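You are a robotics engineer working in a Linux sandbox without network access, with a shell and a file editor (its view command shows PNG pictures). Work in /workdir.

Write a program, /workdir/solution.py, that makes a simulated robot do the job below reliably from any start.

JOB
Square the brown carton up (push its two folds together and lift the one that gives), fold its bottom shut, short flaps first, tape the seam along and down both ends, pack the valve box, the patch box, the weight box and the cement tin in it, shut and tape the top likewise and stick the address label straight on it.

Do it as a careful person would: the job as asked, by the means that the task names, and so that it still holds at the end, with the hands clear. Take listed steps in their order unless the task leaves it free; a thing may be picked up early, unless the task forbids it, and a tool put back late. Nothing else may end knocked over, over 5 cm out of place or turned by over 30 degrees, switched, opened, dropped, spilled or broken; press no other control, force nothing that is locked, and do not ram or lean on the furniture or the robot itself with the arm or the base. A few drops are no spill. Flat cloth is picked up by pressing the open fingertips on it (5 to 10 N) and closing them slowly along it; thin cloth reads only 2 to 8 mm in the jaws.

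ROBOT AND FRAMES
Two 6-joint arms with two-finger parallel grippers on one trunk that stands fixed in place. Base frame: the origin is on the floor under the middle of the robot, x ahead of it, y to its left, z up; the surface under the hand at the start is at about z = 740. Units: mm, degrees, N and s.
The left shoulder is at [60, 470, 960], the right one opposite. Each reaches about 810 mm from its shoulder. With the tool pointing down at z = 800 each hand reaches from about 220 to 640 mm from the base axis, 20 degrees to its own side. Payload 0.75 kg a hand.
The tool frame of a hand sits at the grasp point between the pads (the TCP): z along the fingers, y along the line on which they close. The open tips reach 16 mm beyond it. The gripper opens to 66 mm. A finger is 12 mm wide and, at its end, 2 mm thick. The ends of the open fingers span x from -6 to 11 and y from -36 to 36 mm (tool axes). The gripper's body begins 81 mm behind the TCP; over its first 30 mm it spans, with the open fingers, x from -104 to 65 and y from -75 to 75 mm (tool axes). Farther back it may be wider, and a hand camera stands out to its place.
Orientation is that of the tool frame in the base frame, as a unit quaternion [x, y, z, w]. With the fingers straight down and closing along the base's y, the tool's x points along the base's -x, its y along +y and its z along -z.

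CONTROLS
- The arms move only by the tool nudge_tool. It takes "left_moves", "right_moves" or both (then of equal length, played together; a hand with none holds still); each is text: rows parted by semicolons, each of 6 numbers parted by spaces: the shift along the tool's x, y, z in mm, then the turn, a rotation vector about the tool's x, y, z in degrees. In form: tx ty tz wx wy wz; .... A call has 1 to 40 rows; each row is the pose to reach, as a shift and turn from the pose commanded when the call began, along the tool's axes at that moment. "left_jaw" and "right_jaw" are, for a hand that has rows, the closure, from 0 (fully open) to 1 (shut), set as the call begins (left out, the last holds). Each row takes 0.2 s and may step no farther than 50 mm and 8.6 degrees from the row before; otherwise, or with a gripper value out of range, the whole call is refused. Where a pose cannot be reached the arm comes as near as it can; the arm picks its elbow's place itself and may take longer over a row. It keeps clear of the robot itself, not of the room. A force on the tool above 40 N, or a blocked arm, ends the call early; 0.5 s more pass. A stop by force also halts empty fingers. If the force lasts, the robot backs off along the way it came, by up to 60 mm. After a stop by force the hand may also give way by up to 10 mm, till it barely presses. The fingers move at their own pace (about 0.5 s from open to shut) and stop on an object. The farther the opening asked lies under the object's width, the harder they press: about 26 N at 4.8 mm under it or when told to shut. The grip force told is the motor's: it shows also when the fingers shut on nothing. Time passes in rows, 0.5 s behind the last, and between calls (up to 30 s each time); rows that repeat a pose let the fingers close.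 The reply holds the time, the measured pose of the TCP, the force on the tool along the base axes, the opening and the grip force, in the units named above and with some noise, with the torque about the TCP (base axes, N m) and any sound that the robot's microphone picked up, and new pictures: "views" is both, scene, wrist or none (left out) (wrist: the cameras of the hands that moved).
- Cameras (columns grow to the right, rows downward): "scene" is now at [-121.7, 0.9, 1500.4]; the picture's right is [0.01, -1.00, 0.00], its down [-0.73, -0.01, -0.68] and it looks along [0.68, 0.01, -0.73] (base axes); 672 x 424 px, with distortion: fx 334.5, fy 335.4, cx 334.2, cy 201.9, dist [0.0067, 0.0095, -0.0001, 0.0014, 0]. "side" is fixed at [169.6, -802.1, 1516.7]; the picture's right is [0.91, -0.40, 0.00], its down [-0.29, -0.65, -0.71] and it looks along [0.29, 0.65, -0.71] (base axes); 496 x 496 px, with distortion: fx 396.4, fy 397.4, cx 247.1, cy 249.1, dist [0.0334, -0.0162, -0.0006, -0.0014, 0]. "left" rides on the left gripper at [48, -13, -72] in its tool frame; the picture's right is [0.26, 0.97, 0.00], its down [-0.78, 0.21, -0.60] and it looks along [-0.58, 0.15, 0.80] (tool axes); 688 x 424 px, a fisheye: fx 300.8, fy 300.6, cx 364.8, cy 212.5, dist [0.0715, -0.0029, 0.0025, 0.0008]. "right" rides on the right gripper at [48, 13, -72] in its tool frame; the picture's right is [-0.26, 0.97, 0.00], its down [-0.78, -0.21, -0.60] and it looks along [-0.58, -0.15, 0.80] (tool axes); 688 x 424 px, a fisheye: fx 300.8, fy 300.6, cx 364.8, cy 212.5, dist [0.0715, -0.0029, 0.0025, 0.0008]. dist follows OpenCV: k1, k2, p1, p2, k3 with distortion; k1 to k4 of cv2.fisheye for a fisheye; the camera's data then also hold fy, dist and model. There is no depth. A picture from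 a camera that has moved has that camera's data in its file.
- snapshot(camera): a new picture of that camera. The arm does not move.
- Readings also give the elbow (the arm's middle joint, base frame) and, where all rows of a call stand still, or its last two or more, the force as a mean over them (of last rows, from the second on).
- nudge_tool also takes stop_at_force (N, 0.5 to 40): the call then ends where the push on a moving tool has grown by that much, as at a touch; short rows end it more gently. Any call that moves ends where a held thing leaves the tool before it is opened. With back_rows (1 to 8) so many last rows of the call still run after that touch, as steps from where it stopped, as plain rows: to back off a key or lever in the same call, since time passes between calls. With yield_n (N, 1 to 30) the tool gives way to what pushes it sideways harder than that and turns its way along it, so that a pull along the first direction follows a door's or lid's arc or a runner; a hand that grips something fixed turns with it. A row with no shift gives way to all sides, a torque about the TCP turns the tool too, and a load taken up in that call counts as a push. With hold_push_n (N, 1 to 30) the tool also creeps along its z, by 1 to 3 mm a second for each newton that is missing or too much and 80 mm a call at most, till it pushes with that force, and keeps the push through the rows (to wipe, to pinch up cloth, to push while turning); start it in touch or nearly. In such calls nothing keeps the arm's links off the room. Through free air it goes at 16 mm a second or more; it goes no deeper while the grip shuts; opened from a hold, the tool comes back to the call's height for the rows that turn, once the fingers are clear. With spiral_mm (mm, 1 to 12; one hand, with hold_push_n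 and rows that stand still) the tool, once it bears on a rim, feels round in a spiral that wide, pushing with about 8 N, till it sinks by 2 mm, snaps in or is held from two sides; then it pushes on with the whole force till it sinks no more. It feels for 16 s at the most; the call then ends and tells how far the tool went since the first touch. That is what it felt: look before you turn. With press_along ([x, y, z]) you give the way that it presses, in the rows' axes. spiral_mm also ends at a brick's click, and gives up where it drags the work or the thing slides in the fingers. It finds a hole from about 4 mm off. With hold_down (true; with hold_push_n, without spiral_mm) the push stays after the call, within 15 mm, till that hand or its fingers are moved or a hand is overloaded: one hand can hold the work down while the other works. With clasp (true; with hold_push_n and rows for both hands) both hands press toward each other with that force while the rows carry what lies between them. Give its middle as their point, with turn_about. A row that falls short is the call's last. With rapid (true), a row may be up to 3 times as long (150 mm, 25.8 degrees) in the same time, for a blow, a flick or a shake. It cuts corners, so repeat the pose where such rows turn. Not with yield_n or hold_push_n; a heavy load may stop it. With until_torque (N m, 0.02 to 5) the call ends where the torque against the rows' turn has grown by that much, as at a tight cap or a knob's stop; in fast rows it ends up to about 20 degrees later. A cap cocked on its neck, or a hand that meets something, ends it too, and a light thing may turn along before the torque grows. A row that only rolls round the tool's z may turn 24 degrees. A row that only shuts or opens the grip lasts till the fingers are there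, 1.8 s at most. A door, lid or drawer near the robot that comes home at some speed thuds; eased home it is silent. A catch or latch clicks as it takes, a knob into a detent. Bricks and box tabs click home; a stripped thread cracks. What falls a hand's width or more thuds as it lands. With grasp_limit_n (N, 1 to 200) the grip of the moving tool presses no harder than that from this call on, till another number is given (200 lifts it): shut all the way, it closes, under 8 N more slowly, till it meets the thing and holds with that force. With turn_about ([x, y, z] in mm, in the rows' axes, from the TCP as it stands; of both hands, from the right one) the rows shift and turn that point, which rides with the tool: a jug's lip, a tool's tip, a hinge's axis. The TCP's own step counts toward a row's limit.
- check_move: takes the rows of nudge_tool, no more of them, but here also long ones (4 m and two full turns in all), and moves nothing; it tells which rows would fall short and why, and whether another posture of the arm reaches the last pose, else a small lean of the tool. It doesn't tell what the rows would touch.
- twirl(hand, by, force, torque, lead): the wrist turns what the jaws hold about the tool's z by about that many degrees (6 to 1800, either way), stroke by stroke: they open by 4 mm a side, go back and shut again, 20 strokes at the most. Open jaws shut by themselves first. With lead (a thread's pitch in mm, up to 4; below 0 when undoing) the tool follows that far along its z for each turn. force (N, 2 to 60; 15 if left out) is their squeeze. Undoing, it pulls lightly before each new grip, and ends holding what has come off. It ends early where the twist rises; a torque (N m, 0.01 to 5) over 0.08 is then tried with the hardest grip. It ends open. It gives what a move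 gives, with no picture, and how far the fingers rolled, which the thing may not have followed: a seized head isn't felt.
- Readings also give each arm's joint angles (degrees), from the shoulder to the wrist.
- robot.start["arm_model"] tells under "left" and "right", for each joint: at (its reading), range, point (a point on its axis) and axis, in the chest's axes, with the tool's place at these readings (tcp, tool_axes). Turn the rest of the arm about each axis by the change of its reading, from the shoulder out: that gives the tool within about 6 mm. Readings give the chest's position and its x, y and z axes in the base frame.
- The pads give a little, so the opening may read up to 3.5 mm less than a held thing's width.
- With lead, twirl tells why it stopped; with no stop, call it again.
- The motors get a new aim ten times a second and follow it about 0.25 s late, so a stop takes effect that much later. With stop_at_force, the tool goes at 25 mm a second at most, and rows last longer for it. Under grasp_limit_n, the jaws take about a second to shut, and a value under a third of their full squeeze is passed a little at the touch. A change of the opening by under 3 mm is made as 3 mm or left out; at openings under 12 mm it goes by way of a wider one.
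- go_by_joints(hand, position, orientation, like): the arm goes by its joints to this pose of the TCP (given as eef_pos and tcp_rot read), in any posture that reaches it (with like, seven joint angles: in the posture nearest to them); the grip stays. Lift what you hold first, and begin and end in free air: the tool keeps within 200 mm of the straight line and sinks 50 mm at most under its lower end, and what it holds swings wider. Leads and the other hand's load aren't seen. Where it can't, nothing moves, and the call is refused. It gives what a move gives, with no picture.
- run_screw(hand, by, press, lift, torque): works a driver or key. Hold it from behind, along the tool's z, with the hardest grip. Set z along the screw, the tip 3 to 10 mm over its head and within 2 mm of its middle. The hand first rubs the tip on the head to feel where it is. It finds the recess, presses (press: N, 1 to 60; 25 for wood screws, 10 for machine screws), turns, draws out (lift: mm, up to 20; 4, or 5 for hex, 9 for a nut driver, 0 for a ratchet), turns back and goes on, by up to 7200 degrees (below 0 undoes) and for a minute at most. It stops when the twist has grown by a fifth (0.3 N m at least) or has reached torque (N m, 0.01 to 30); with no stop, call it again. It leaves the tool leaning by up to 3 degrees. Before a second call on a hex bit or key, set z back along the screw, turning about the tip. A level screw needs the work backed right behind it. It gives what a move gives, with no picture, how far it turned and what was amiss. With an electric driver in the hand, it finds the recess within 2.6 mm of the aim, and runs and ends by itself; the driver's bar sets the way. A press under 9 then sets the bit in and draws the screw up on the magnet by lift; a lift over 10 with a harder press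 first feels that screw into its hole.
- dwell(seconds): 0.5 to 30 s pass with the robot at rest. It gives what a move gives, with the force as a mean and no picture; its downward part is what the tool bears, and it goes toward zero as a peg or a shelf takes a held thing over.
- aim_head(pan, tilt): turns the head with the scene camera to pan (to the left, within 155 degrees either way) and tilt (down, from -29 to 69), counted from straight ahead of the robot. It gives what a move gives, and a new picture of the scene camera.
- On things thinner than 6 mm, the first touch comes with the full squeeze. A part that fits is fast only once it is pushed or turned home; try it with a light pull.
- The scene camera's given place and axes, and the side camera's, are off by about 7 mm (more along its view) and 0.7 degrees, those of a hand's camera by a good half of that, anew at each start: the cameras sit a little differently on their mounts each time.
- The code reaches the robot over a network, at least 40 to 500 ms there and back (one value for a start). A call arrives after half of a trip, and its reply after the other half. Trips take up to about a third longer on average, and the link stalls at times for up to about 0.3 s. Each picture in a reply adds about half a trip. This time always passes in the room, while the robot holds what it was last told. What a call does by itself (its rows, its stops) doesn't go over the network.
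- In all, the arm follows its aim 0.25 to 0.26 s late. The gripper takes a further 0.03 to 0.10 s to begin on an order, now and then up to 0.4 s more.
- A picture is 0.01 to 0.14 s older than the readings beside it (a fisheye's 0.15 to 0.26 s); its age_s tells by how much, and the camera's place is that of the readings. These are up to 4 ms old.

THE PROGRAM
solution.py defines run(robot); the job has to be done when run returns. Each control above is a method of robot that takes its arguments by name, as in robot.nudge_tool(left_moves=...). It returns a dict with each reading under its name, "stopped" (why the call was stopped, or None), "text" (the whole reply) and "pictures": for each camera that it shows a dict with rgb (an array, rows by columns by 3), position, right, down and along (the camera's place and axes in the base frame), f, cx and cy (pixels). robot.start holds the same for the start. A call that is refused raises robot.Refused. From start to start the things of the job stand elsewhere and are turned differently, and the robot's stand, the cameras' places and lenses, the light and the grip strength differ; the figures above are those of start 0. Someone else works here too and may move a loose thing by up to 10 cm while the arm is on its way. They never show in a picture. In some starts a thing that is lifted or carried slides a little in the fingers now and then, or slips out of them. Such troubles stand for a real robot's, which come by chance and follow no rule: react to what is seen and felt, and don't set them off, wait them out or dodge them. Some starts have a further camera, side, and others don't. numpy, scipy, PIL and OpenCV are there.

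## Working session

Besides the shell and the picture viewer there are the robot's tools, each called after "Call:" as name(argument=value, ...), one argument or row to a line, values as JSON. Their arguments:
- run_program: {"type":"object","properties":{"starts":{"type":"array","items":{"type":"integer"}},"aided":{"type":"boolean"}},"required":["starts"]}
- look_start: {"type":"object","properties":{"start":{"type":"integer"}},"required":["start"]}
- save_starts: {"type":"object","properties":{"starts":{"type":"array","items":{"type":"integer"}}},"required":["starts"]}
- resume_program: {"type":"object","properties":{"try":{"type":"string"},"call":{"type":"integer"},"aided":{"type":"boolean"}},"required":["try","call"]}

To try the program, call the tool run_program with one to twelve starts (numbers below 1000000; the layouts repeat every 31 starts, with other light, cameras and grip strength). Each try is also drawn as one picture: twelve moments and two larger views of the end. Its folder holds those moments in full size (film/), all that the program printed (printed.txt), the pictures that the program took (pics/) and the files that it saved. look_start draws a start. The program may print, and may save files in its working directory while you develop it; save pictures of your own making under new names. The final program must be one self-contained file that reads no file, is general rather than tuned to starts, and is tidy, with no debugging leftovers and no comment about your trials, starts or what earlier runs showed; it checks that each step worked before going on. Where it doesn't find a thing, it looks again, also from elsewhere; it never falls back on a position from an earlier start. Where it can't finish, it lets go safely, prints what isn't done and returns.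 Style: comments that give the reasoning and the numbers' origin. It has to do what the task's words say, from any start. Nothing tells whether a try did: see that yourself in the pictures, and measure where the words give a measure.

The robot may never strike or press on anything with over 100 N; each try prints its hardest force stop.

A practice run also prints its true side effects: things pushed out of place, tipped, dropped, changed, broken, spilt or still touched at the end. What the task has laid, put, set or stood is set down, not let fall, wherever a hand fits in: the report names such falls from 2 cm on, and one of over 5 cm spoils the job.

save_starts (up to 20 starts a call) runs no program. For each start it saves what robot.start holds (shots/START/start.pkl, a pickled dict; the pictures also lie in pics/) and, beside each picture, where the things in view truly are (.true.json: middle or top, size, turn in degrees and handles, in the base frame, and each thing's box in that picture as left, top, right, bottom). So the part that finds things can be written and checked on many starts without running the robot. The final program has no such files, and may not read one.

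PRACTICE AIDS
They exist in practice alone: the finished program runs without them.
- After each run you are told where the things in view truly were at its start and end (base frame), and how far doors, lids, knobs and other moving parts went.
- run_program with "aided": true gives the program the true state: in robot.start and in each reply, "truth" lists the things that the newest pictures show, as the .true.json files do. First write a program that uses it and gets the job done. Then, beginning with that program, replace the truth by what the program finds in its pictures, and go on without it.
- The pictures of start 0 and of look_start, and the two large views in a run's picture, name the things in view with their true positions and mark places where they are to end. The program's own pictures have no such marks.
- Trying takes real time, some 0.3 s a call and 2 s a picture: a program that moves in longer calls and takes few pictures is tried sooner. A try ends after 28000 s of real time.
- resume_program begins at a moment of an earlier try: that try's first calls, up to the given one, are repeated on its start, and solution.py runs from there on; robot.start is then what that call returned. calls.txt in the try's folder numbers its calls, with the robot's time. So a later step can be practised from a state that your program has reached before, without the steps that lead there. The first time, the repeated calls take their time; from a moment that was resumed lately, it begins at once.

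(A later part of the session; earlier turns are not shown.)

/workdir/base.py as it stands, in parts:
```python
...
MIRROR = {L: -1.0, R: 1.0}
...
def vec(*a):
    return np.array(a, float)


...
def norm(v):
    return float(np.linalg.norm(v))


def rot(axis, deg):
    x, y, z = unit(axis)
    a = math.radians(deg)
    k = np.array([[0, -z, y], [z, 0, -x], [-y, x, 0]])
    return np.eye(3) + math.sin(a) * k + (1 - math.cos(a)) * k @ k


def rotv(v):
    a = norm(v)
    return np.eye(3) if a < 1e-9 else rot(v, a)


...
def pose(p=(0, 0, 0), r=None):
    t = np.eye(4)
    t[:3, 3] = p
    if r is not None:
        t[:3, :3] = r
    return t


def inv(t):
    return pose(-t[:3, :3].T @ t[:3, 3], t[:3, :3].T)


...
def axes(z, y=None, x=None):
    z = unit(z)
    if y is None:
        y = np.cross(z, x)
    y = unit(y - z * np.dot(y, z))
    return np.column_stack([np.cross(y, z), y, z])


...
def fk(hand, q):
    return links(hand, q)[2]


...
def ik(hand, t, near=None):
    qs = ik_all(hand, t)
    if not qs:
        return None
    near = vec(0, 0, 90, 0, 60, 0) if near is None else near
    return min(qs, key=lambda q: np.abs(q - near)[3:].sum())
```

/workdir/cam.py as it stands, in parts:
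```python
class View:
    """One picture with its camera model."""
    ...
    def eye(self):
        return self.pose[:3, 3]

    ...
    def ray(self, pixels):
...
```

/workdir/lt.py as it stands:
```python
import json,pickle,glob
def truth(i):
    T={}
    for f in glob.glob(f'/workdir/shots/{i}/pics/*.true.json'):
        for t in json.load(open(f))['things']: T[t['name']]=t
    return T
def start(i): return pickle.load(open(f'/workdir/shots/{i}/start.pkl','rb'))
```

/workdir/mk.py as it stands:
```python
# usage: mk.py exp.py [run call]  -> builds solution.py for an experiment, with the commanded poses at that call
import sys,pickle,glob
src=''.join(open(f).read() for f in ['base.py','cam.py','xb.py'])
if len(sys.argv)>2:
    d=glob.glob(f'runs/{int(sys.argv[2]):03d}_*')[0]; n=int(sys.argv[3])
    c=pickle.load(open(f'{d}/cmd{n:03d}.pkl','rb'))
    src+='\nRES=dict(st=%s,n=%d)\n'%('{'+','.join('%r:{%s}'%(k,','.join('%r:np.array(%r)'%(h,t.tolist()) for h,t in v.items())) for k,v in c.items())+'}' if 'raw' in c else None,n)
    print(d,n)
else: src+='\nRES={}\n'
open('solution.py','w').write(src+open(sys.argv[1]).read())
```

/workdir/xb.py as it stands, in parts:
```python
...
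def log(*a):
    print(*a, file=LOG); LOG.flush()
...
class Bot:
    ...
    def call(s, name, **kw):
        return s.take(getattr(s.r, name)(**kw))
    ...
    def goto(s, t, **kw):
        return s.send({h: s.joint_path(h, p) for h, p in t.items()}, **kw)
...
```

```bash
cd /workdir && python3 an3.py 037_start8; python3 an3.py 037_start15; timeout 500 python3 an4.py 037_start8 037_start15
```

```text
left 32 496 51105
right 32 496 53183
left 32 496 50766
right 32 496 46942
037_start8 left 10724 nominal px 5.427103178504703
   (0, 0, 0) px 0.258 off [ 0.38 -0.19  0.08  0.3 ] mount [-4.25  6.15  2.88 -0.14  0.01 -6.32] 
        sag [0. 0. 0. 0.] back [0. 0. 0. 0. 0. 0.] scale [0. 0. 0. 0. 0. 0.]
   (1, 0, 0) px 0.258 off [-0.07  0.03  0.07  0.35] mount [-4.22  6.14  2.19 -0.15  0.   -6.32] 
        sag [ 0.18 -0.26 -0.04 -0.04] back [0. 0. 0. 0. 0. 0.] scale [0. 0. 0. 0. 0. 0.]
   (1, 1, 0) px 0.251 off [-0.07  0.04  0.07  0.35] mount [-4.23  6.15  2.21 -0.15  0.   -6.32] 
        sag [ 0.18 -0.26 -0.04 -0.04] back [-0.   -0.01 -0.01 -0.02  0.    0.01] scale [0. 0. 0. 0. 0. 0.]
   (1, 1, 1) px 0.248 off [ 0.18 -0.37  0.07  0.35] mount [-4.18  6.14  2.69 -0.14  0.01 -6.3 ] 
        sag [ 0.03  0.44  0.05 -0.06] back [-0.   -0.01 -0.01 -0.02  0.    0.01] scale [ 0.01  0.28  0.19  0.2  -0.01 -0.01]
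   free px 0.208 std [1.39 1.58 1.21 0.31 0.3  0.06]
037_start8 right 10060 nominal px 7.612606103857963
   (0, 0, 0) px 0.252 off [ 0.32 -1.17  4.14  1.5 ] mount [-3.43  3.94  4.16  0.74  0.11 -0.83] 
        sag [0. 0. 0. 0.] back [0. 0. 0. 0. 0. 0.] scale [0. 0. 0. 0. 0. 0.]
   (1, 0, 0) px 0.235 off [ 0.45 -0.9   4.11  1.51] mount [-3.11  4.06  4.15  0.74  0.1  -0.85] 
        sag [-0.19 -1.09 -0.06  0.05] back [0. 0. 0. 0. 0. 0.] scale [0. 0. 0. 0. 0. 0.]
   (1, 1, 0) px 0.231 off [ 0.45 -0.9   4.11  1.51] mount [-3.12  4.08  4.17  0.74  0.1  -0.84] 
        sag [-0.19 -1.09 -0.06  0.05] back [-0.   -0.   -0.01  0.   -0.   -0.01] scale [0. 0. 0. 0. 0. 0.]
   (1, 1, 1) px 0.224 off [-0.45  0.47  4.09  1.5 ] mount [-3.67  3.76  2.09  0.74  0.09 -0.87] 
        sag [ 0.54 -2.8  -0.14  0.03] back [-0.   -0.   -0.01  0.   -0.   -0.01] scale [-0.17 -1.68 -1.14 -0.19 -0.34  0.  ]
   free px 0.190 std [2.24 3.55 4.25 0.46 0.6  0.25]
037_start15 left 10816 nominal px 2.2386363133061282
   (0, 0, 0) px 0.254 off [ 0.31 -0.3  -2.43 -0.69] mount [ 5.27  0.93 -0.81 -0.22 -0.12  1.58] 
        sag [0. 0. 0. 0.] back [0. 0. 0. 0. 0. 0.] scale [0. 0. 0. 0. 0. 0.]
   (1, 0, 0) px 0.252 off [ 0.18 -0.35 -2.44 -0.66] mount [ 5.23  0.96 -1.01 -0.22 -0.12  1.58] 
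        sag [ 0.03  0.26  0.01 -0.02] back [0. 0. 0. 0. 0. 0.] scale [0. 0. 0. 0. 0. 0.]
   (1, 1, 0) px 0.251 off [ 0.18 -0.35 -2.44 -0.66] mount [ 5.23  0.95 -1.   -0.22 -0.12  1.58] 
        sag [ 0.04  0.26  0.01 -0.02] back [0.   0.01 0.01 0.   0.   0.01] scale [0. 0. 0. 0. 0. 0.]
   (1, 1, 1) px 0.238 off [-1.44  1.47 -2.43 -0.76] mount [ 5.13  0.89 -1.39 -0.22 -0.08  1.51] 
        sag [ 1.58 -3.2  -0.05  0.11] back [0.   0.01 0.01 0.   0.   0.01] scale [ 0.12 -1.75 -0.3  -0.2   0.11 -0.06]
   free px 0.191 std [0.76 0.83 1.86 0.11 0.22 0.1 ]
037_start15 right 11084 nominal px 3.4757755200186446
   (0, 0, 0) px 0.261 off [ 0.03 -0.16  0.57  0.59] mount [ 9.37  0.37 -5.22  0.06 -0.02 -3.1 ] 
        sag [0. 0. 0. 0.] back [0. 0. 0. 0. 0. 0.] scale [0. 0. 0. 0. 0. 0.]
   (1, 0, 0) px 0.260 off [ 0.35 -0.47  0.55  0.61] mount [ 9.53  0.31 -5.05  0.05 -0.02 -3.11] 
        sag [-0.21  0.08 -0.03 -0.  ] back [0. 0. 0. 0. 0. 0.] scale [0. 0. 0. 0. 0. 0.]
   (1, 1, 0) px 0.256 off [ 0.34 -0.47  0.55  0.62] mount [ 9.53  0.33 -5.1   0.05 -0.02 -3.1 ] 
        sag [-0.21  0.08 -0.04 -0.  ] back [-0.01 -0.01 -0.01 -0.   -0.    0.01] scale [0. 0. 0. 0. 0. 0.]
   (1, 1, 1) px 0.251 off [ 0.76 -1.17  0.58  0.7 ] mount [10.54  0.6  -4.73  0.07 -0.05 -3.11] 
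        sag [-0.68  1.11  0.01 -0.05] back [-0.01 -0.   -0.01 -0.01 -0.    0.01] scale [0.32 1.08 0.65 0.15 0.17 0.11]
   free px 0.208 std [1.24 1.06 2.2  0.09 0.33 0.11]
```

```bash
cd /workdir
python3 - <<'E'
exec(open('/workdir/dev.py').read())
np.set_printoptions(precision=2,suppress=True,linewidth=200)
rows=[]
for i in range(31):
    s=start(i); T=truth(i); p=s['pictures']
    am=s['arm_model']
    if i==0: print(am['left'] if not isinstance(am['left'],dict) else {k:(v if k!='joints' else v[:2]) for k,v in am['left'].items()})
    rows.append(np.r_[s['chest position'],np.array(s['chest axes'])[0],s['head pan, tilt'],p['scene']['position'],p['scene']['f'],p['left']['f'],p['left']['cx'],'side' in p,T['brown carton']['foot_top_z'][0],s['left_eef_pos'],s['right_eef_pos']])
rows=np.array(rows); print(rows.min(0)); print(rows.max(0))
for i in range(31):
    T=truth(i); c=T['brown carton']
    f=lambda n:'%s(%d,%d,%d)'%(n[0],*T[n]['centre'][:2],T[n]['yaw']) if n in T else '-'
    print(i,' '.join(f(n) for n in ('brown carton','valve box','patch box','weight box','cement tin','address label','red tape gun','spare tape roll')))
E
```

```text
{'at': [56.09, 36.53, 0.0, 54.81, -0.03, 89.44, 56.03], 'range': [[-175.0, 175.0], [-104.0, 70.0], [0.0, 0.0], [2.0, 178.0], [-175.0, 175.0], [-105.0, 126.0], [-175.0, 175.0]], 'point': [[60.0, 470.0, -48.0], [60.0, 470.0, 0.0], [60.0, 470.0, 0.0], [186.3, 282.1, 205.6], [297.8, 116.1, 200.9], [353.6, 33.2, 198.6], [352.9, 34.4, 93.8]], 'axis': [[0.0, 0.0, -1.0], [0.83, 0.5578, 0.0], [0.0, 0.0, 0.0], [0.83, 0.5578, 0.0], [-0.5577, 0.8297, 0.0235], [0.83, 0.5578, 0.0005], [0.0072, -0.0117, 0.9999]], 'slides': [False, False, False, False, False, False, False], 'tcp': [352.2, 35.5, -1.1], 'tool_axes': [[-1.0, 0.0003, 0.0064], [0.0004, 0.9999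, 0.0117], [-0.0064, 0.0117, -0.9999]]}Traceback (most recent call last):
  File "<stdin>", line 8, in <module>
KeyError: 'brown carton'
```

```bash
cd /workdir && python3 - <<'E'
exec(open('/workdir/dev.py').read())
np.set_printoptions(precision=2,suppress=True,linewidth=200)
rows=[]
for i in range(31):
    s=start(i); T=truth(i); p=s['pictures']
    rows.append(np.r_[s['chest position'],np.array(s['chest axes'])[0],s['head pan, tilt'],p['scene']['position'],p['scene']['f'],p['left']['f'],p['left']['cx'],'side' in p,[T[n]['foot_top_z'][0] for n in T if n.endswith(('box','tin'))][0],s['left_eef_pos'],s['right_eef_pos']])
rows=np.array(rows); print(rows.min(0)); print(rows.max(0))
for i in range(31):
    T=truth(i)
    f=lambda n:'%s(%d,%d,%d)'%(n[0],*T[n]['centre'][:2],T[n]['yaw']) if n in T else '-'
    print(i,' '.join(f(n) for n in ('brown carton','valve box','patch box','weight box','cement tin','address label','red tape gun','spare tape roll')))
E
```

```text
[  -0.2   -0.2  959.7    1.    -0.     0.   -19.8   41.1 -141.8  -26.9 1482.2  261.   300.8  364.8    1.   740.   269.9    7.   948.2  263.7 -337.7  957.8]
[   0.2    0.2  960.2    1.     0.     0.    25.8   60.2 -116.9   31.5 1509.4  366.2  300.8  364.8    1.   740.   419.2  665.8 1081.6  474.4  -14.1 1078.3]
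0 b(440,-215,-90) v(290,-31,-102) p(338,147,-21) w(435,77,72) c(445,0,-90) a(555,30,-90) - -
1 b(442,-192,-75) v(317,270,-166) p(435,121,165) w(407,224,-89) c(361,26,-94) a(566,149,-59) - -
2 - v(321,35,91) p(338,226,-124) w(455,152,-18) c(490,10,-89) a(554,140,-92) r(432,-541,8) s(470,300,-90)
3 b(413,-130,-80) v(333,50,-160) p(353,274,-58) w(472,72,-147) c(344,153,13) a(579,173,-105) - -
4 b(471,-230,-68) v(324,-5,-23) p(563,131,-5) w(349,192,113) c(453,40,85) a(570,14,-121) - -
5 b(440,-115,-90) v(324,154,171) p(458,202,-142) w(332,277,-118) c(459,62,-36) a(555,130,-90) - -
6 b(427,-146,-83) v(343,106,-166) p(340,272,-163) w(475,225,-70) c(481,62,-106) a(588,80,-115) - -
7 b(415,-142,-58) v(355,113,5) p(330,277,165) w(483,198,-177) c(462,103,-95) a(577,112,-98) - s(470,350,-90)
8 b(393,-13,-90) v(305,192,-29) p(346,364,-57) w(446,322,-13) c(467,173,-117) a(568,277,-107) - s(470,450,-90)
9 - v(310,-60,78) p(429,111,-107) w(335,157,112) c(447,-13,-66) a(557,59,-108) - s(470,250,-90)
10 b(490,-65,-90) v(385,150,-4) p(337,284,94) w(511,264,-48) c(504,172,-24) a(605,180,-90) - -
11 b(440,-215,-90) v(335,0,-4) p(365,148,102) w(491,142,89) c(418,-26,93) a(555,30,-90) - s(470,250,-90)
12 b(440,-115,-90) v(302,89,-119) p(333,238,-150) w(464,136,27) c(464,49,-126) a(555,130,-90) - -
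13 b(464,-140,-74) v(385,56,6) p(348,145,-147) w(456,179,-136) c(481,59,-95) a(607,96,-101) - s(520,300,-90)
14 b(471,-230,-119) v(325,-37,101) p(315,192,-40) w(439,145,173) c(499,67,-121) a(602,46,-83) - -
15 b(440,-165,-90) v(332,98,149) p(349,224,-69) w(436,134,83) c(445,50,-90) a(555,80,-90) - s(470,300,-90)
16 - v(415,45,-94) p(386,183,-46) w(568,193,-43) c(505,10,-160) a(605,80,-90) - s(520,300,-90)
17 b(390,-215,-90) v(311,-38,-73) p(297,122,121) w(468,155,-7) c(388,-56,-10) a(505,30,-90) - -
18 b(358,-160,-87) v(441,71,-70) p(327,180,-75) w(435,179,173) c(297,71,60) a(557,34,-84) - s(470,300,-90)
19 b(383,-177,-85) v(310,129,-22) p(327,247,3) w(453,143,-133) c(399,9,175) a(576,36,-118) - s(470,300,-90)
20 b(396,-129,-98) v(470,227,78) p(335,97,-9) w(341,291,-93) c(437,81,-34) a(582,108,-111) - s(470,350,-90)
21 b(515,-186,-92) v(365,47,4) p(403,198,108) w(499,138,-173) c(461,3,43) a(600,77,-97) - s(520,300,-90)
22 b(467,-269,-97) v(318,-77,-86) p(342,25,169) w(467,140,-9) c(402,-68,-125) a(572,12,-78) - s(470,250,-90)
23 - v(369,-9,98) p(350,126,-87) w(453,40,169) c(538,149,155) a(555,30,-90) - s(470,250,-90)
24 - v(314,68,-11) p(338,211,-79) w(474,192,-9) c(423,14,105) a(513,69,-88) - -
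25 b(419,-111,-82) v(364,70,11) p(320,213,-4) w(319,361,-83) c(432,289,92) a(520,164,-83) - s(470,400,-90)
26 b(438,-158,-104) v(376,105,-75) p(347,258,142) w(529,217,47) c(478,73,-132) a(585,82,-100) - -
27 b(427,-199,-103) v(310,-1,-17) p(321,117,119) w(422,90,16) c(407,-4,113) a(559,18,-70) - s(470,250,-90)
28 b(440,-215,-90) v(321,-2,17) p(306,87,172) w(437,145,-31) c(424,-18,8) a(555,30,-90) - -
29 - v(355,37,76) p(380,197,2) w(509,167,4) c(459,40,43) a(588,48,-81) - -
30 b(422,-121,-88) v(309,78,-156) p(336,202,124) w(451,237,159) c(414,82,55) a(551,187,-96) - s(470,350,-90)
```

```bash
cd /workdir && cat > calib.py <<'E'


SURVEY = ((330, 330, 960, 0.0, 0.0, -60), (450, 380, 930, 0.6, -0.2, 0), (460, 200, 1000, 0.5, 0.9, 60),
          (300, 170, 930, 0.1, 0.7, -50), (380, 150, 1010, 0.0, 0.3, 40), (500, 280, 980, 0.9, 0.4, -40),
          (300, 400, 900, 0.3, 0.5, 70), (400, 260, 900, -0.1, 0.0, 10))


def survey_pose(hand, k):
    x, y, z, ahead, inward, roll = SURVEY[k]
    m = MIRROR[hand]
    return pose((x, -m * y, z), axes(vec(ahead, m * inward, -1), Y) @ rot(Z, m * roll))


def small(p):
    return pose(p[:3], rotv(p[3:6]))


class Calibration:
    def __init__(self, x=None):
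        self.x = np.zeros(30) if x is None else np.array(x, float)

    def offsets(self, hand):
        return self.x[:6] if hand == L else self.x[12:18]

    def camera(self, name, given, q):
        if name == "scene":
            return given @ small(self.x[24:])
        p = self.x[:12] if name == L else self.x[12:24]
        return fk(name, q + p[:6]) @ inv(fk(name, q)) @ given @ small(p[6:])

    def fit(self, shots):
        """shots: (camera name, view as given, joint readings)."""
        sift = cv2.SIFT_create(1500, contrastThreshold=0.02)
        found = []
        for name, view, _ in shots:
            points, words = sift.detectAndCompute(cv2.cvtColor(view.rgb, cv2.COLOR_RGB2GRAY), None)
            found.append((view.ray([p.pt for p in points]) @ view.pose[:3, :3], words))
        first, second, rays_a, rays_b = [], [], [], []
        for i in range(len(shots)):
            for j in range(i):
                pairs = [a for a, b in cv2.BFMatcher().knnMatch(found[i][1], found[j][1], k=2) if a.distance < 0.75 * b.distance]
                a, b = found[i][0][[p.queryIdx for p in pairs]], found[j][0][[p.trainIdx for p in pairs]]
                keep = (a[:, 2] > 0.3) & (b[:, 2] > 0.3) & (np.linalg.norm(a - b, axis=1) > 0.01)
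                a, b = a[keep], b[keep]
                if len(a) < 15:
                    continue
                agree = cv2.findEssentialMat(a[:, :2] / a[:, 2:], b[:, :2] / b[:, 2:], np.eye(3), cv2.RANSAC, 0.999, 0.004)[1]
                keep = np.flatnonzero(agree.ravel()) if agree is not None else []
                if len(keep) >= 12:
                    keep = keep[::1 + len(keep) // 80]
                    first += [i] * len(keep)
                    second += [j] * len(keep)
                    rays_a.append(a[keep])
                    rays_b.append(b[keep])
        rays_a, rays_b = np.vstack(rays_a), np.vstack(rays_b)
        arm = [0.7] * 3 + [4.0] * 3 + [4.0] * 3 + [0.3] * 3
        spread = np.array(arm + arm + [6.0] * 3 + [0.6] * 3)

        def misses(x):
            c = np.array([Calibration(x).camera(name, view.pose, q) for name, view, q in shots])
            a = np.einsum("nij,nj->ni", c[first, :3, :3], rays_a)
            b = np.einsum("nij,nj->ni", c[second, :3, :3], rays_b)
            base = c[second, :3, 3] - c[first, :3, 3]
            na, nb = np.cross(base, a), np.cross(base, b)
            return 300 * np.sum(na * b, 1) / np.sqrt(np.sum(na * na + nb * nb, 1))

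        for scale in (8.0, 2.0, 0.5):
            self.x = least_squares(lambda x: np.r_[scale * np.arcsinh(misses(x) / scale) if scale > 4 else
                                                   scale * np.tanh(misses(x) / scale / 2) * 2, 0.7 * x / spread],
                                   self.x, max_nfev=20).x
        e = np.abs(misses(self.x))
        kinds = [tuple(sorted((shots[i][0][0], shots[j][0][0]))) for i, j in zip(first, second)]
        self.report = {"".join(k): (int(sum(a == k for a in kinds)), round(float(np.median(e[[a == k for a in kinds]])), 2)) for k in set(kinds)}
        return float(np.median(e))
E
python3 - <<'E'
s=open('/workdir/mk.py').read()
s=s.replace("['base.py','cam.py','xb.py']","['base.py','cam.py','calib.py','xb.py']")
open('/workdir/mk.py','w').write(s)
E
cat > exp12.py <<'E'
def run(robot):
    b = Bot(robot)
    shots = []
    for k in range(len(SURVEY)):
        b.goto({h: survey_pose(h, k) for h in (L, R)}, views="wrist")
        shots += [(h, View(b.pics[h]), b.q[h]) for h in (L, R)]
        if k == 1:
            b.call("aim_head", pan=-8, tilt=52); b.call("dwell", seconds=0.5); b.call("snapshot", camera="scene"); shots.append(("scene", View(b.pics["scene"]), None)); T = b.T
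    c = Calibration(); t0 = time.time()
    log(c.fit(shots), c.report, time.time() - t0); log(c.x)
    pickle.dump(([(n, {k: v for k, v in vars(v).items()}, q) for n, v, q in shots], c.x, T), open("shots.pkl", "wb"))
E
python3 mk.py exp12.py; python3 - <<'E'
exec(open('/workdir/dev.py').read()); exec(open('/workdir/calib.py').read())
for h in (L,R):
    q=None
    for k in range(8): q=ik(h,survey_pose(h,k),q); print(h,q)
E
```

```text
left [ 27.4  -6.9 117.4  -0.   69.5 -32.6]
left [ 23.2   0.3 122.2 -35.4  37.8  50.6]
left [ 23.7   4.7 107.9  45.7  37.4  44.4]
left [ 39.7  -3.1 127.5  41.9  35.4 -42.6]
left [39.4 11.2 86.7 13.5 71.8 76.3]
left [ 23.1   2.3 114.5   1.9  18.7 -24.8]
left [ -4.9 -19.3 148.7  40.6  44.   33. ]
left [30.3 17.3 98.3  3.1 69.3 39.1]
right [ 27.4  -6.9 117.4   0.   69.5 -32.6]
right [ 23.2   0.3 122.2 -35.4  37.8  50.6]
right [ 23.7   4.7 107.9  45.7  37.4  44.4]
right [ 39.7  -3.1 127.5  41.9  35.4 -42.6]
right [39.4 11.2 86.7 13.5 71.8 76.3]
right [ 23.1   2.3 114.5   1.9  18.7 -24.8]
right [ -4.9 -19.3 148.7  40.6  44.   33. ]
right [30.3 17.3 98.3  3.1 69.3 39.1]
```

```bash
cd /workdir && ls && wc -l *.py
```

```text
an1.py
an2.py
an3.py
an4.py
an5.py
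an6.py
base.py
calib.py
cam.py
cur
dev.py
dry.py
exp0.py
exp1.py
exp10.py
exp11.py
exp12.py
exp2.py
exp3.py
exp4.py
exp5.py
exp6.py
exp7.py
exp8.py
exp9.py
kin.py
last.sh
log.txt
lt.py
mk.py
mont.py
pics
runs
shots
solution.py
start0
v
xb.py
   20 an1.py
   18 an2.py
   32 an3.py
   39 an4.py
   42 an5.py
   20 an6.py
  138 base.py
   74 calib.py
   69 cam.py
   23 dev.py
   35 dry.py
   63 exp0.py
   18 exp1.py
   25 exp10.py
   48 exp11.py
   11 exp12.py
   26 exp2.py
    7 exp3.py
   14 exp4.py
   17 exp5.py
   16 exp6.py
   21 exp7.py
   18 exp8.py
   15 exp9.py
   23 kin.py
    7 lt.py
   10 mk.py
   15 mont.py
  491 solution.py
  197 xb.py
 1552 total
```

```bash
cd /workdir && cat base.py cam.py calib.py
```

```text
import math
import time

import cv2
import numpy as np
from scipy import ndimage
from scipy.optimize import least_squares
from scipy.spatial.transform import Rotation

L, R = "left", "right"
X, Y, Z = np.eye(3)
TABLE = 740.0
SHOULDER = {L: np.array([60.0, 470.0, 960.0]), R: np.array([60.0, -470.0, 960.0])}
MIRROR = {L: -1.0, R: 1.0}
UPPER = np.array([59.55, 0.0, 300.0])
FOREARM, WRIST = 300.0, 199.7
Q_LO = np.array([-175.0, -104, 2, -175, -105, -175])
Q_HI = np.array([175.0, 70, 178, 175, 126, 175])


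def vec(*a):
    return np.array(a, float)


def unit(v):
    v = np.asarray(v, float)
    return v / np.linalg.norm(v)


def norm(v):
    return float(np.linalg.norm(v))


def rot(axis, deg):
    x, y, z = unit(axis)
    a = math.radians(deg)
    k = np.array([[0, -z, y], [z, 0, -x], [-y, x, 0]])
    return np.eye(3) + math.sin(a) * k + (1 - math.cos(a)) * k @ k


def rotv(v):
    a = norm(v)
    return np.eye(3) if a < 1e-9 else rot(v, a)


def logr(m):
    return np.degrees(Rotation.from_matrix(m).as_rotvec())


def pose(p=(0, 0, 0), r=None):
    t = np.eye(4)
    t[:3, 3] = p
    if r is not None:
        t[:3, :3] = r
    return t


def inv(t):
    return pose(-t[:3, :3].T @ t[:3, 3], t[:3, :3].T)


def at(t, p):
    return np.asarray(p, float) @ t[:3, :3].T + t[:3, 3]


def shifted(t, d):
    return pose(t[:3, 3] + d, t[:3, :3])


def turned(t, r, about):
    return pose(about + r @ (t[:3, 3] - about), r @ t[:3, :3])


def axes(z, y=None, x=None):
    z = unit(z)
    if y is None:
        y = np.cross(z, x)
    y = unit(y - z * np.dot(y, z))
    return np.column_stack([np.cross(y, z), y, z])


def blend(a, b, s):
    return pose(a[:3, 3] * (1 - s) + b[:3, 3] * s, a[:3, :3] @ rotv(s * logr(a[:3, :3].T @ b[:3, :3])))


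def gap(a, b):
    return norm(a[:3, 3] - b[:3, 3]), norm(logr(a[:3, :3].T @ b[:3, :3]))


def wrap(a, period=360.0):
    return (a + period / 2) % period - period / 2


def links(hand, q):
    m = MIRROR[hand]
    r2 = rot(Z, m * q[0]) @ rot(Y, q[1])
    r3 = r2 @ rot(Y, q[2])
    elbow = SHOULDER[hand] + r2 @ UPPER
    wrist = elbow + r3[:, 2] * FOREARM
    r6 = r3 @ rot(Z, m * q[3]) @ rot(Y, q[4]) @ rot(Z, m * q[5])
    return elbow, wrist, pose(wrist + r6[:, 2] * WRIST, r6)


def fk(hand, q):
    return links(hand, q)[2]


def ik_all(hand, t):
    m = MIRROR[hand]
    w = t[:3, 3] - WRIST * t[:3, 2] - SHOULDER[hand]
    d, up = norm(w), norm(UPPER)
    c = (d * d - up * up - FOREARM ** 2) / (2 * up * FOREARM)
    if abs(c) > 1:
        return []
    bend = math.acos(c)
    knee = math.atan2(UPPER[0], UPPER[2])
    q1 = math.degrees(math.atan2(w[1], w[0]))
    q2 = math.degrees(math.atan2(math.hypot(w[0], w[1]), w[2]) - knee
                      - math.atan2(FOREARM * math.sin(bend), up + FOREARM * math.cos(bend)))
    q3 = math.degrees(bend + knee)
    r = (rot(Z, q1) @ rot(Y, q2 + q3)).T @ t[:3, :3]
    out = []
    for s in (1, -1):
        q5 = s * math.degrees(math.acos(np.clip(r[2, 2], -1, 1)))
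        q4 = math.degrees(math.atan2(s * r[1, 2], s * r[0, 2]))
        q6 = math.degrees(math.atan2(s * r[2, 1], -s * r[2, 0]))
        q = vec(m * q1, q2, q3, m * q4, q5, m * q6)
        if np.all(q >= Q_LO) and np.all(q <= Q_HI):
            out.append(q)
    return out


def ik(hand, t, near=None):
    qs = ik_all(hand, t)
    if not qs:
        return None
    near = vec(0, 0, 90, 0, 60, 0) if near is None else near
    return min(qs, key=lambda q: np.abs(q - near)[3:].sum())


class View:
    """One picture with its camera model."""

    def __init__(self, pic):
        self.rgb = pic["rgb"]
        u, _, vt = np.linalg.svd(np.column_stack([pic["right"], pic["down"], pic["along"]]))
        self.pose = pose(pic["position"], u @ vt)
        self.f = vec(pic["f"], pic.get("fy", pic["f"]))
        self.c = vec(pic["cx"], pic["cy"])
        self.k = np.array(pic.get("dist", np.zeros(5)), float)
        self.fisheye = pic.get("model") == "fisheye"

    @property
    def eye(self):
        return self.pose[:3, 3]

    def _bend(self, a):
        k = self.k
        return a * (1 + k[0] * a ** 2 + k[1] * a ** 4 + k[2] * a ** 6 + k[3] * a ** 8)

    def _warp(self, x, y):
        k = self.k
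        r2 = np.minimum(x * x + y * y, 4.0)
        g = 1 + k[0] * r2 + k[1] * r2 ** 2 + k[4] * r2 ** 3
        return (x * g + 2 * k[2] * x * y + k[3] * (r2 + 2 * x * x),
                y * g + k[2] * (r2 + 2 * y * y) + 2 * k[3] * x * y)

    def pixel(self, points):
        p = at(inv(self.pose), points)
        x, y, z = p[..., 0], p[..., 1], p[..., 2]
        if self.fisheye:
            r = np.hypot(x, y) + 1e-9
            g = self._bend(np.minimum(np.arctan2(r, z), 1.7)) / r
            u, v = x * g, y * g
        else:
            z = np.maximum(z, 1.0)
            u, v = self._warp(x / z, y / z)
        return np.stack([u, v], -1) * self.f + self.c

    def ray(self, pixels):
        m = (np.asarray(pixels, float) - self.c) / self.f
        u, v = m[..., 0], m[..., 1]
        if self.fisheye:
            r = np.hypot(u, v) + 1e-9
            a = r.copy()
            for _ in range(12):
                a = a - 0.8 * (self._bend(a) - r)
            d = np.stack([u / r * np.sin(a), v / r * np.sin(a), np.cos(a)], -1)
        else:
            x, y = u.copy(), v.copy()
            for _ in range(8):
                a, b = self._warp(x, y)
                x, y = x + u - a, y + v - b
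            d = np.stack([x, y, np.ones_like(x)], -1)
            d /= np.linalg.norm(d, axis=-1, keepdims=True)
        return d @ self.pose[:3, :3].T

    def on_plane(self, pixels, point, normal=Z):
        d = self.ray(pixels)
        return self.eye + d * (np.dot(np.subtract(point, self.eye), normal) / (d @ normal))[..., None]

    def at_height(self, pixels, z):
        return self.on_plane(pixels, vec(0, 0, z))

    def sample(self, points, image=None):
        uv = self.pixel(points).astype(np.float32)
        return cv2.remap(self.rgb if image is None else image, uv[..., 0], uv[..., 1], cv2.INTER_LINEAR)


SURVEY = ((330, 330, 960, 0.0, 0.0, -60), (450, 380, 930, 0.6, -0.2, 0), (460, 200, 1000, 0.5, 0.9, 60),
          (300, 170, 930, 0.1, 0.7, -50), (380, 150, 1010, 0.0, 0.3, 40), (500, 280, 980, 0.9, 0.4, -40),
          (300, 400, 900, 0.3, 0.5, 70), (400, 260, 900, -0.1, 0.0, 10))


def survey_pose(hand, k):
    x, y, z, ahead, inward, roll = SURVEY[k]
    m = MIRROR[hand]
    return pose((x, -m * y, z), axes(vec(ahead, m * inward, -1), Y) @ rot(Z, m * roll))


def small(p):
    return pose(p[:3], rotv(p[3:6]))


class Calibration:
    def __init__(self, x=None):
        self.x = np.zeros(30) if x is None else np.array(x, float)

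    def offsets(self, hand):
        return self.x[:6] if hand == L else self.x[12:18]

    def camera(self, name, given, q):
        if name == "scene":
            return given @ small(self.x[24:])
        p = self.x[:12] if name == L else self.x[12:24]
        return fk(name, q + p[:6]) @ inv(fk(name, q)) @ given @ small(p[6:])

    def fit(self, shots):
        """shots: (camera name, view as given, joint readings)."""
        sift = cv2.SIFT_create(1500, contrastThreshold=0.02)
        found = []
        for name, view, _ in shots:
            points, words = sift.detectAndCompute(cv2.cvtColor(view.rgb, cv2.COLOR_RGB2GRAY), None)
            found.append((view.ray([p.pt for p in points]) @ view.pose[:3, :3], words))
        first, second, rays_a, rays_b = [], [], [], []
        for i in range(len(shots)):
            for j in range(i):
                pairs = [a for a, b in cv2.BFMatcher().knnMatch(found[i][1], found[j][1], k=2) if a.distance < 0.75 * b.distance]
                a, b = found[i][0][[p.queryIdx for p in pairs]], found[j][0][[p.trainIdx for p in pairs]]
                keep = (a[:, 2] > 0.3) & (b[:, 2] > 0.3) & (np.linalg.norm(a - b, axis=1) > 0.01)
                a, b = a[keep], b[keep]
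                if len(a) < 15:
                    continue
                agree = cv2.findEssentialMat(a[:, :2] / a[:, 2:], b[:, :2] / b[:, 2:], np.eye(3), cv2.RANSAC, 0.999, 0.004)[1]
                keep = np.flatnonzero(agree.ravel()) if agree is not None else []
                if len(keep) >= 12:
                    keep = keep[::1 + len(keep) // 80]
                    first += [i] * len(keep)
                    second += [j] * len(keep)
                    rays_a.append(a[keep])
                    rays_b.append(b[keep])
        rays_a, rays_b = np.vstack(rays_a), np.vstack(rays_b)
        arm = [0.7] * 3 + [4.0] * 3 + [4.0] * 3 + [0.3] * 3
        spread = np.array(arm + arm + [6.0] * 3 + [0.6] * 3)

        def misses(x):
            c = np.array([Calibration(x).camera(name, view.pose, q) for name, view, q in shots])
            a = np.einsum("nij,nj->ni", c[first, :3, :3], rays_a)
            b = np.einsum("nij,nj->ni", c[second, :3, :3], rays_b)
            base = c[second, :3, 3] - c[first, :3, 3]
            na, nb = np.cross(base, a), np.cross(base, b)
            return 300 * np.sum(na * b, 1) / np.sqrt(np.sum(na * na + nb * nb, 1))

        for scale in (8.0, 2.0, 0.5):
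            self.x = least_squares(lambda x: np.r_[scale * np.arcsinh(misses(x) / scale) if scale > 4 else
                                                   scale * np.tanh(misses(x) / scale / 2) * 2, 0.7 * x / spread],
                                   self.x, max_nfev=20).x
        e = np.abs(misses(self.x))
        kinds = [tuple(sorted((shots[i][0][0], shots[j][0][0]))) for i, j in zip(first, second)]
        self.report = {"".join(k): (int(sum(a == k for a in kinds)), round(float(np.median(e[[a == k for a in kinds]])), 2)) for k in set(kinds)}
        return float(np.median(e))
```

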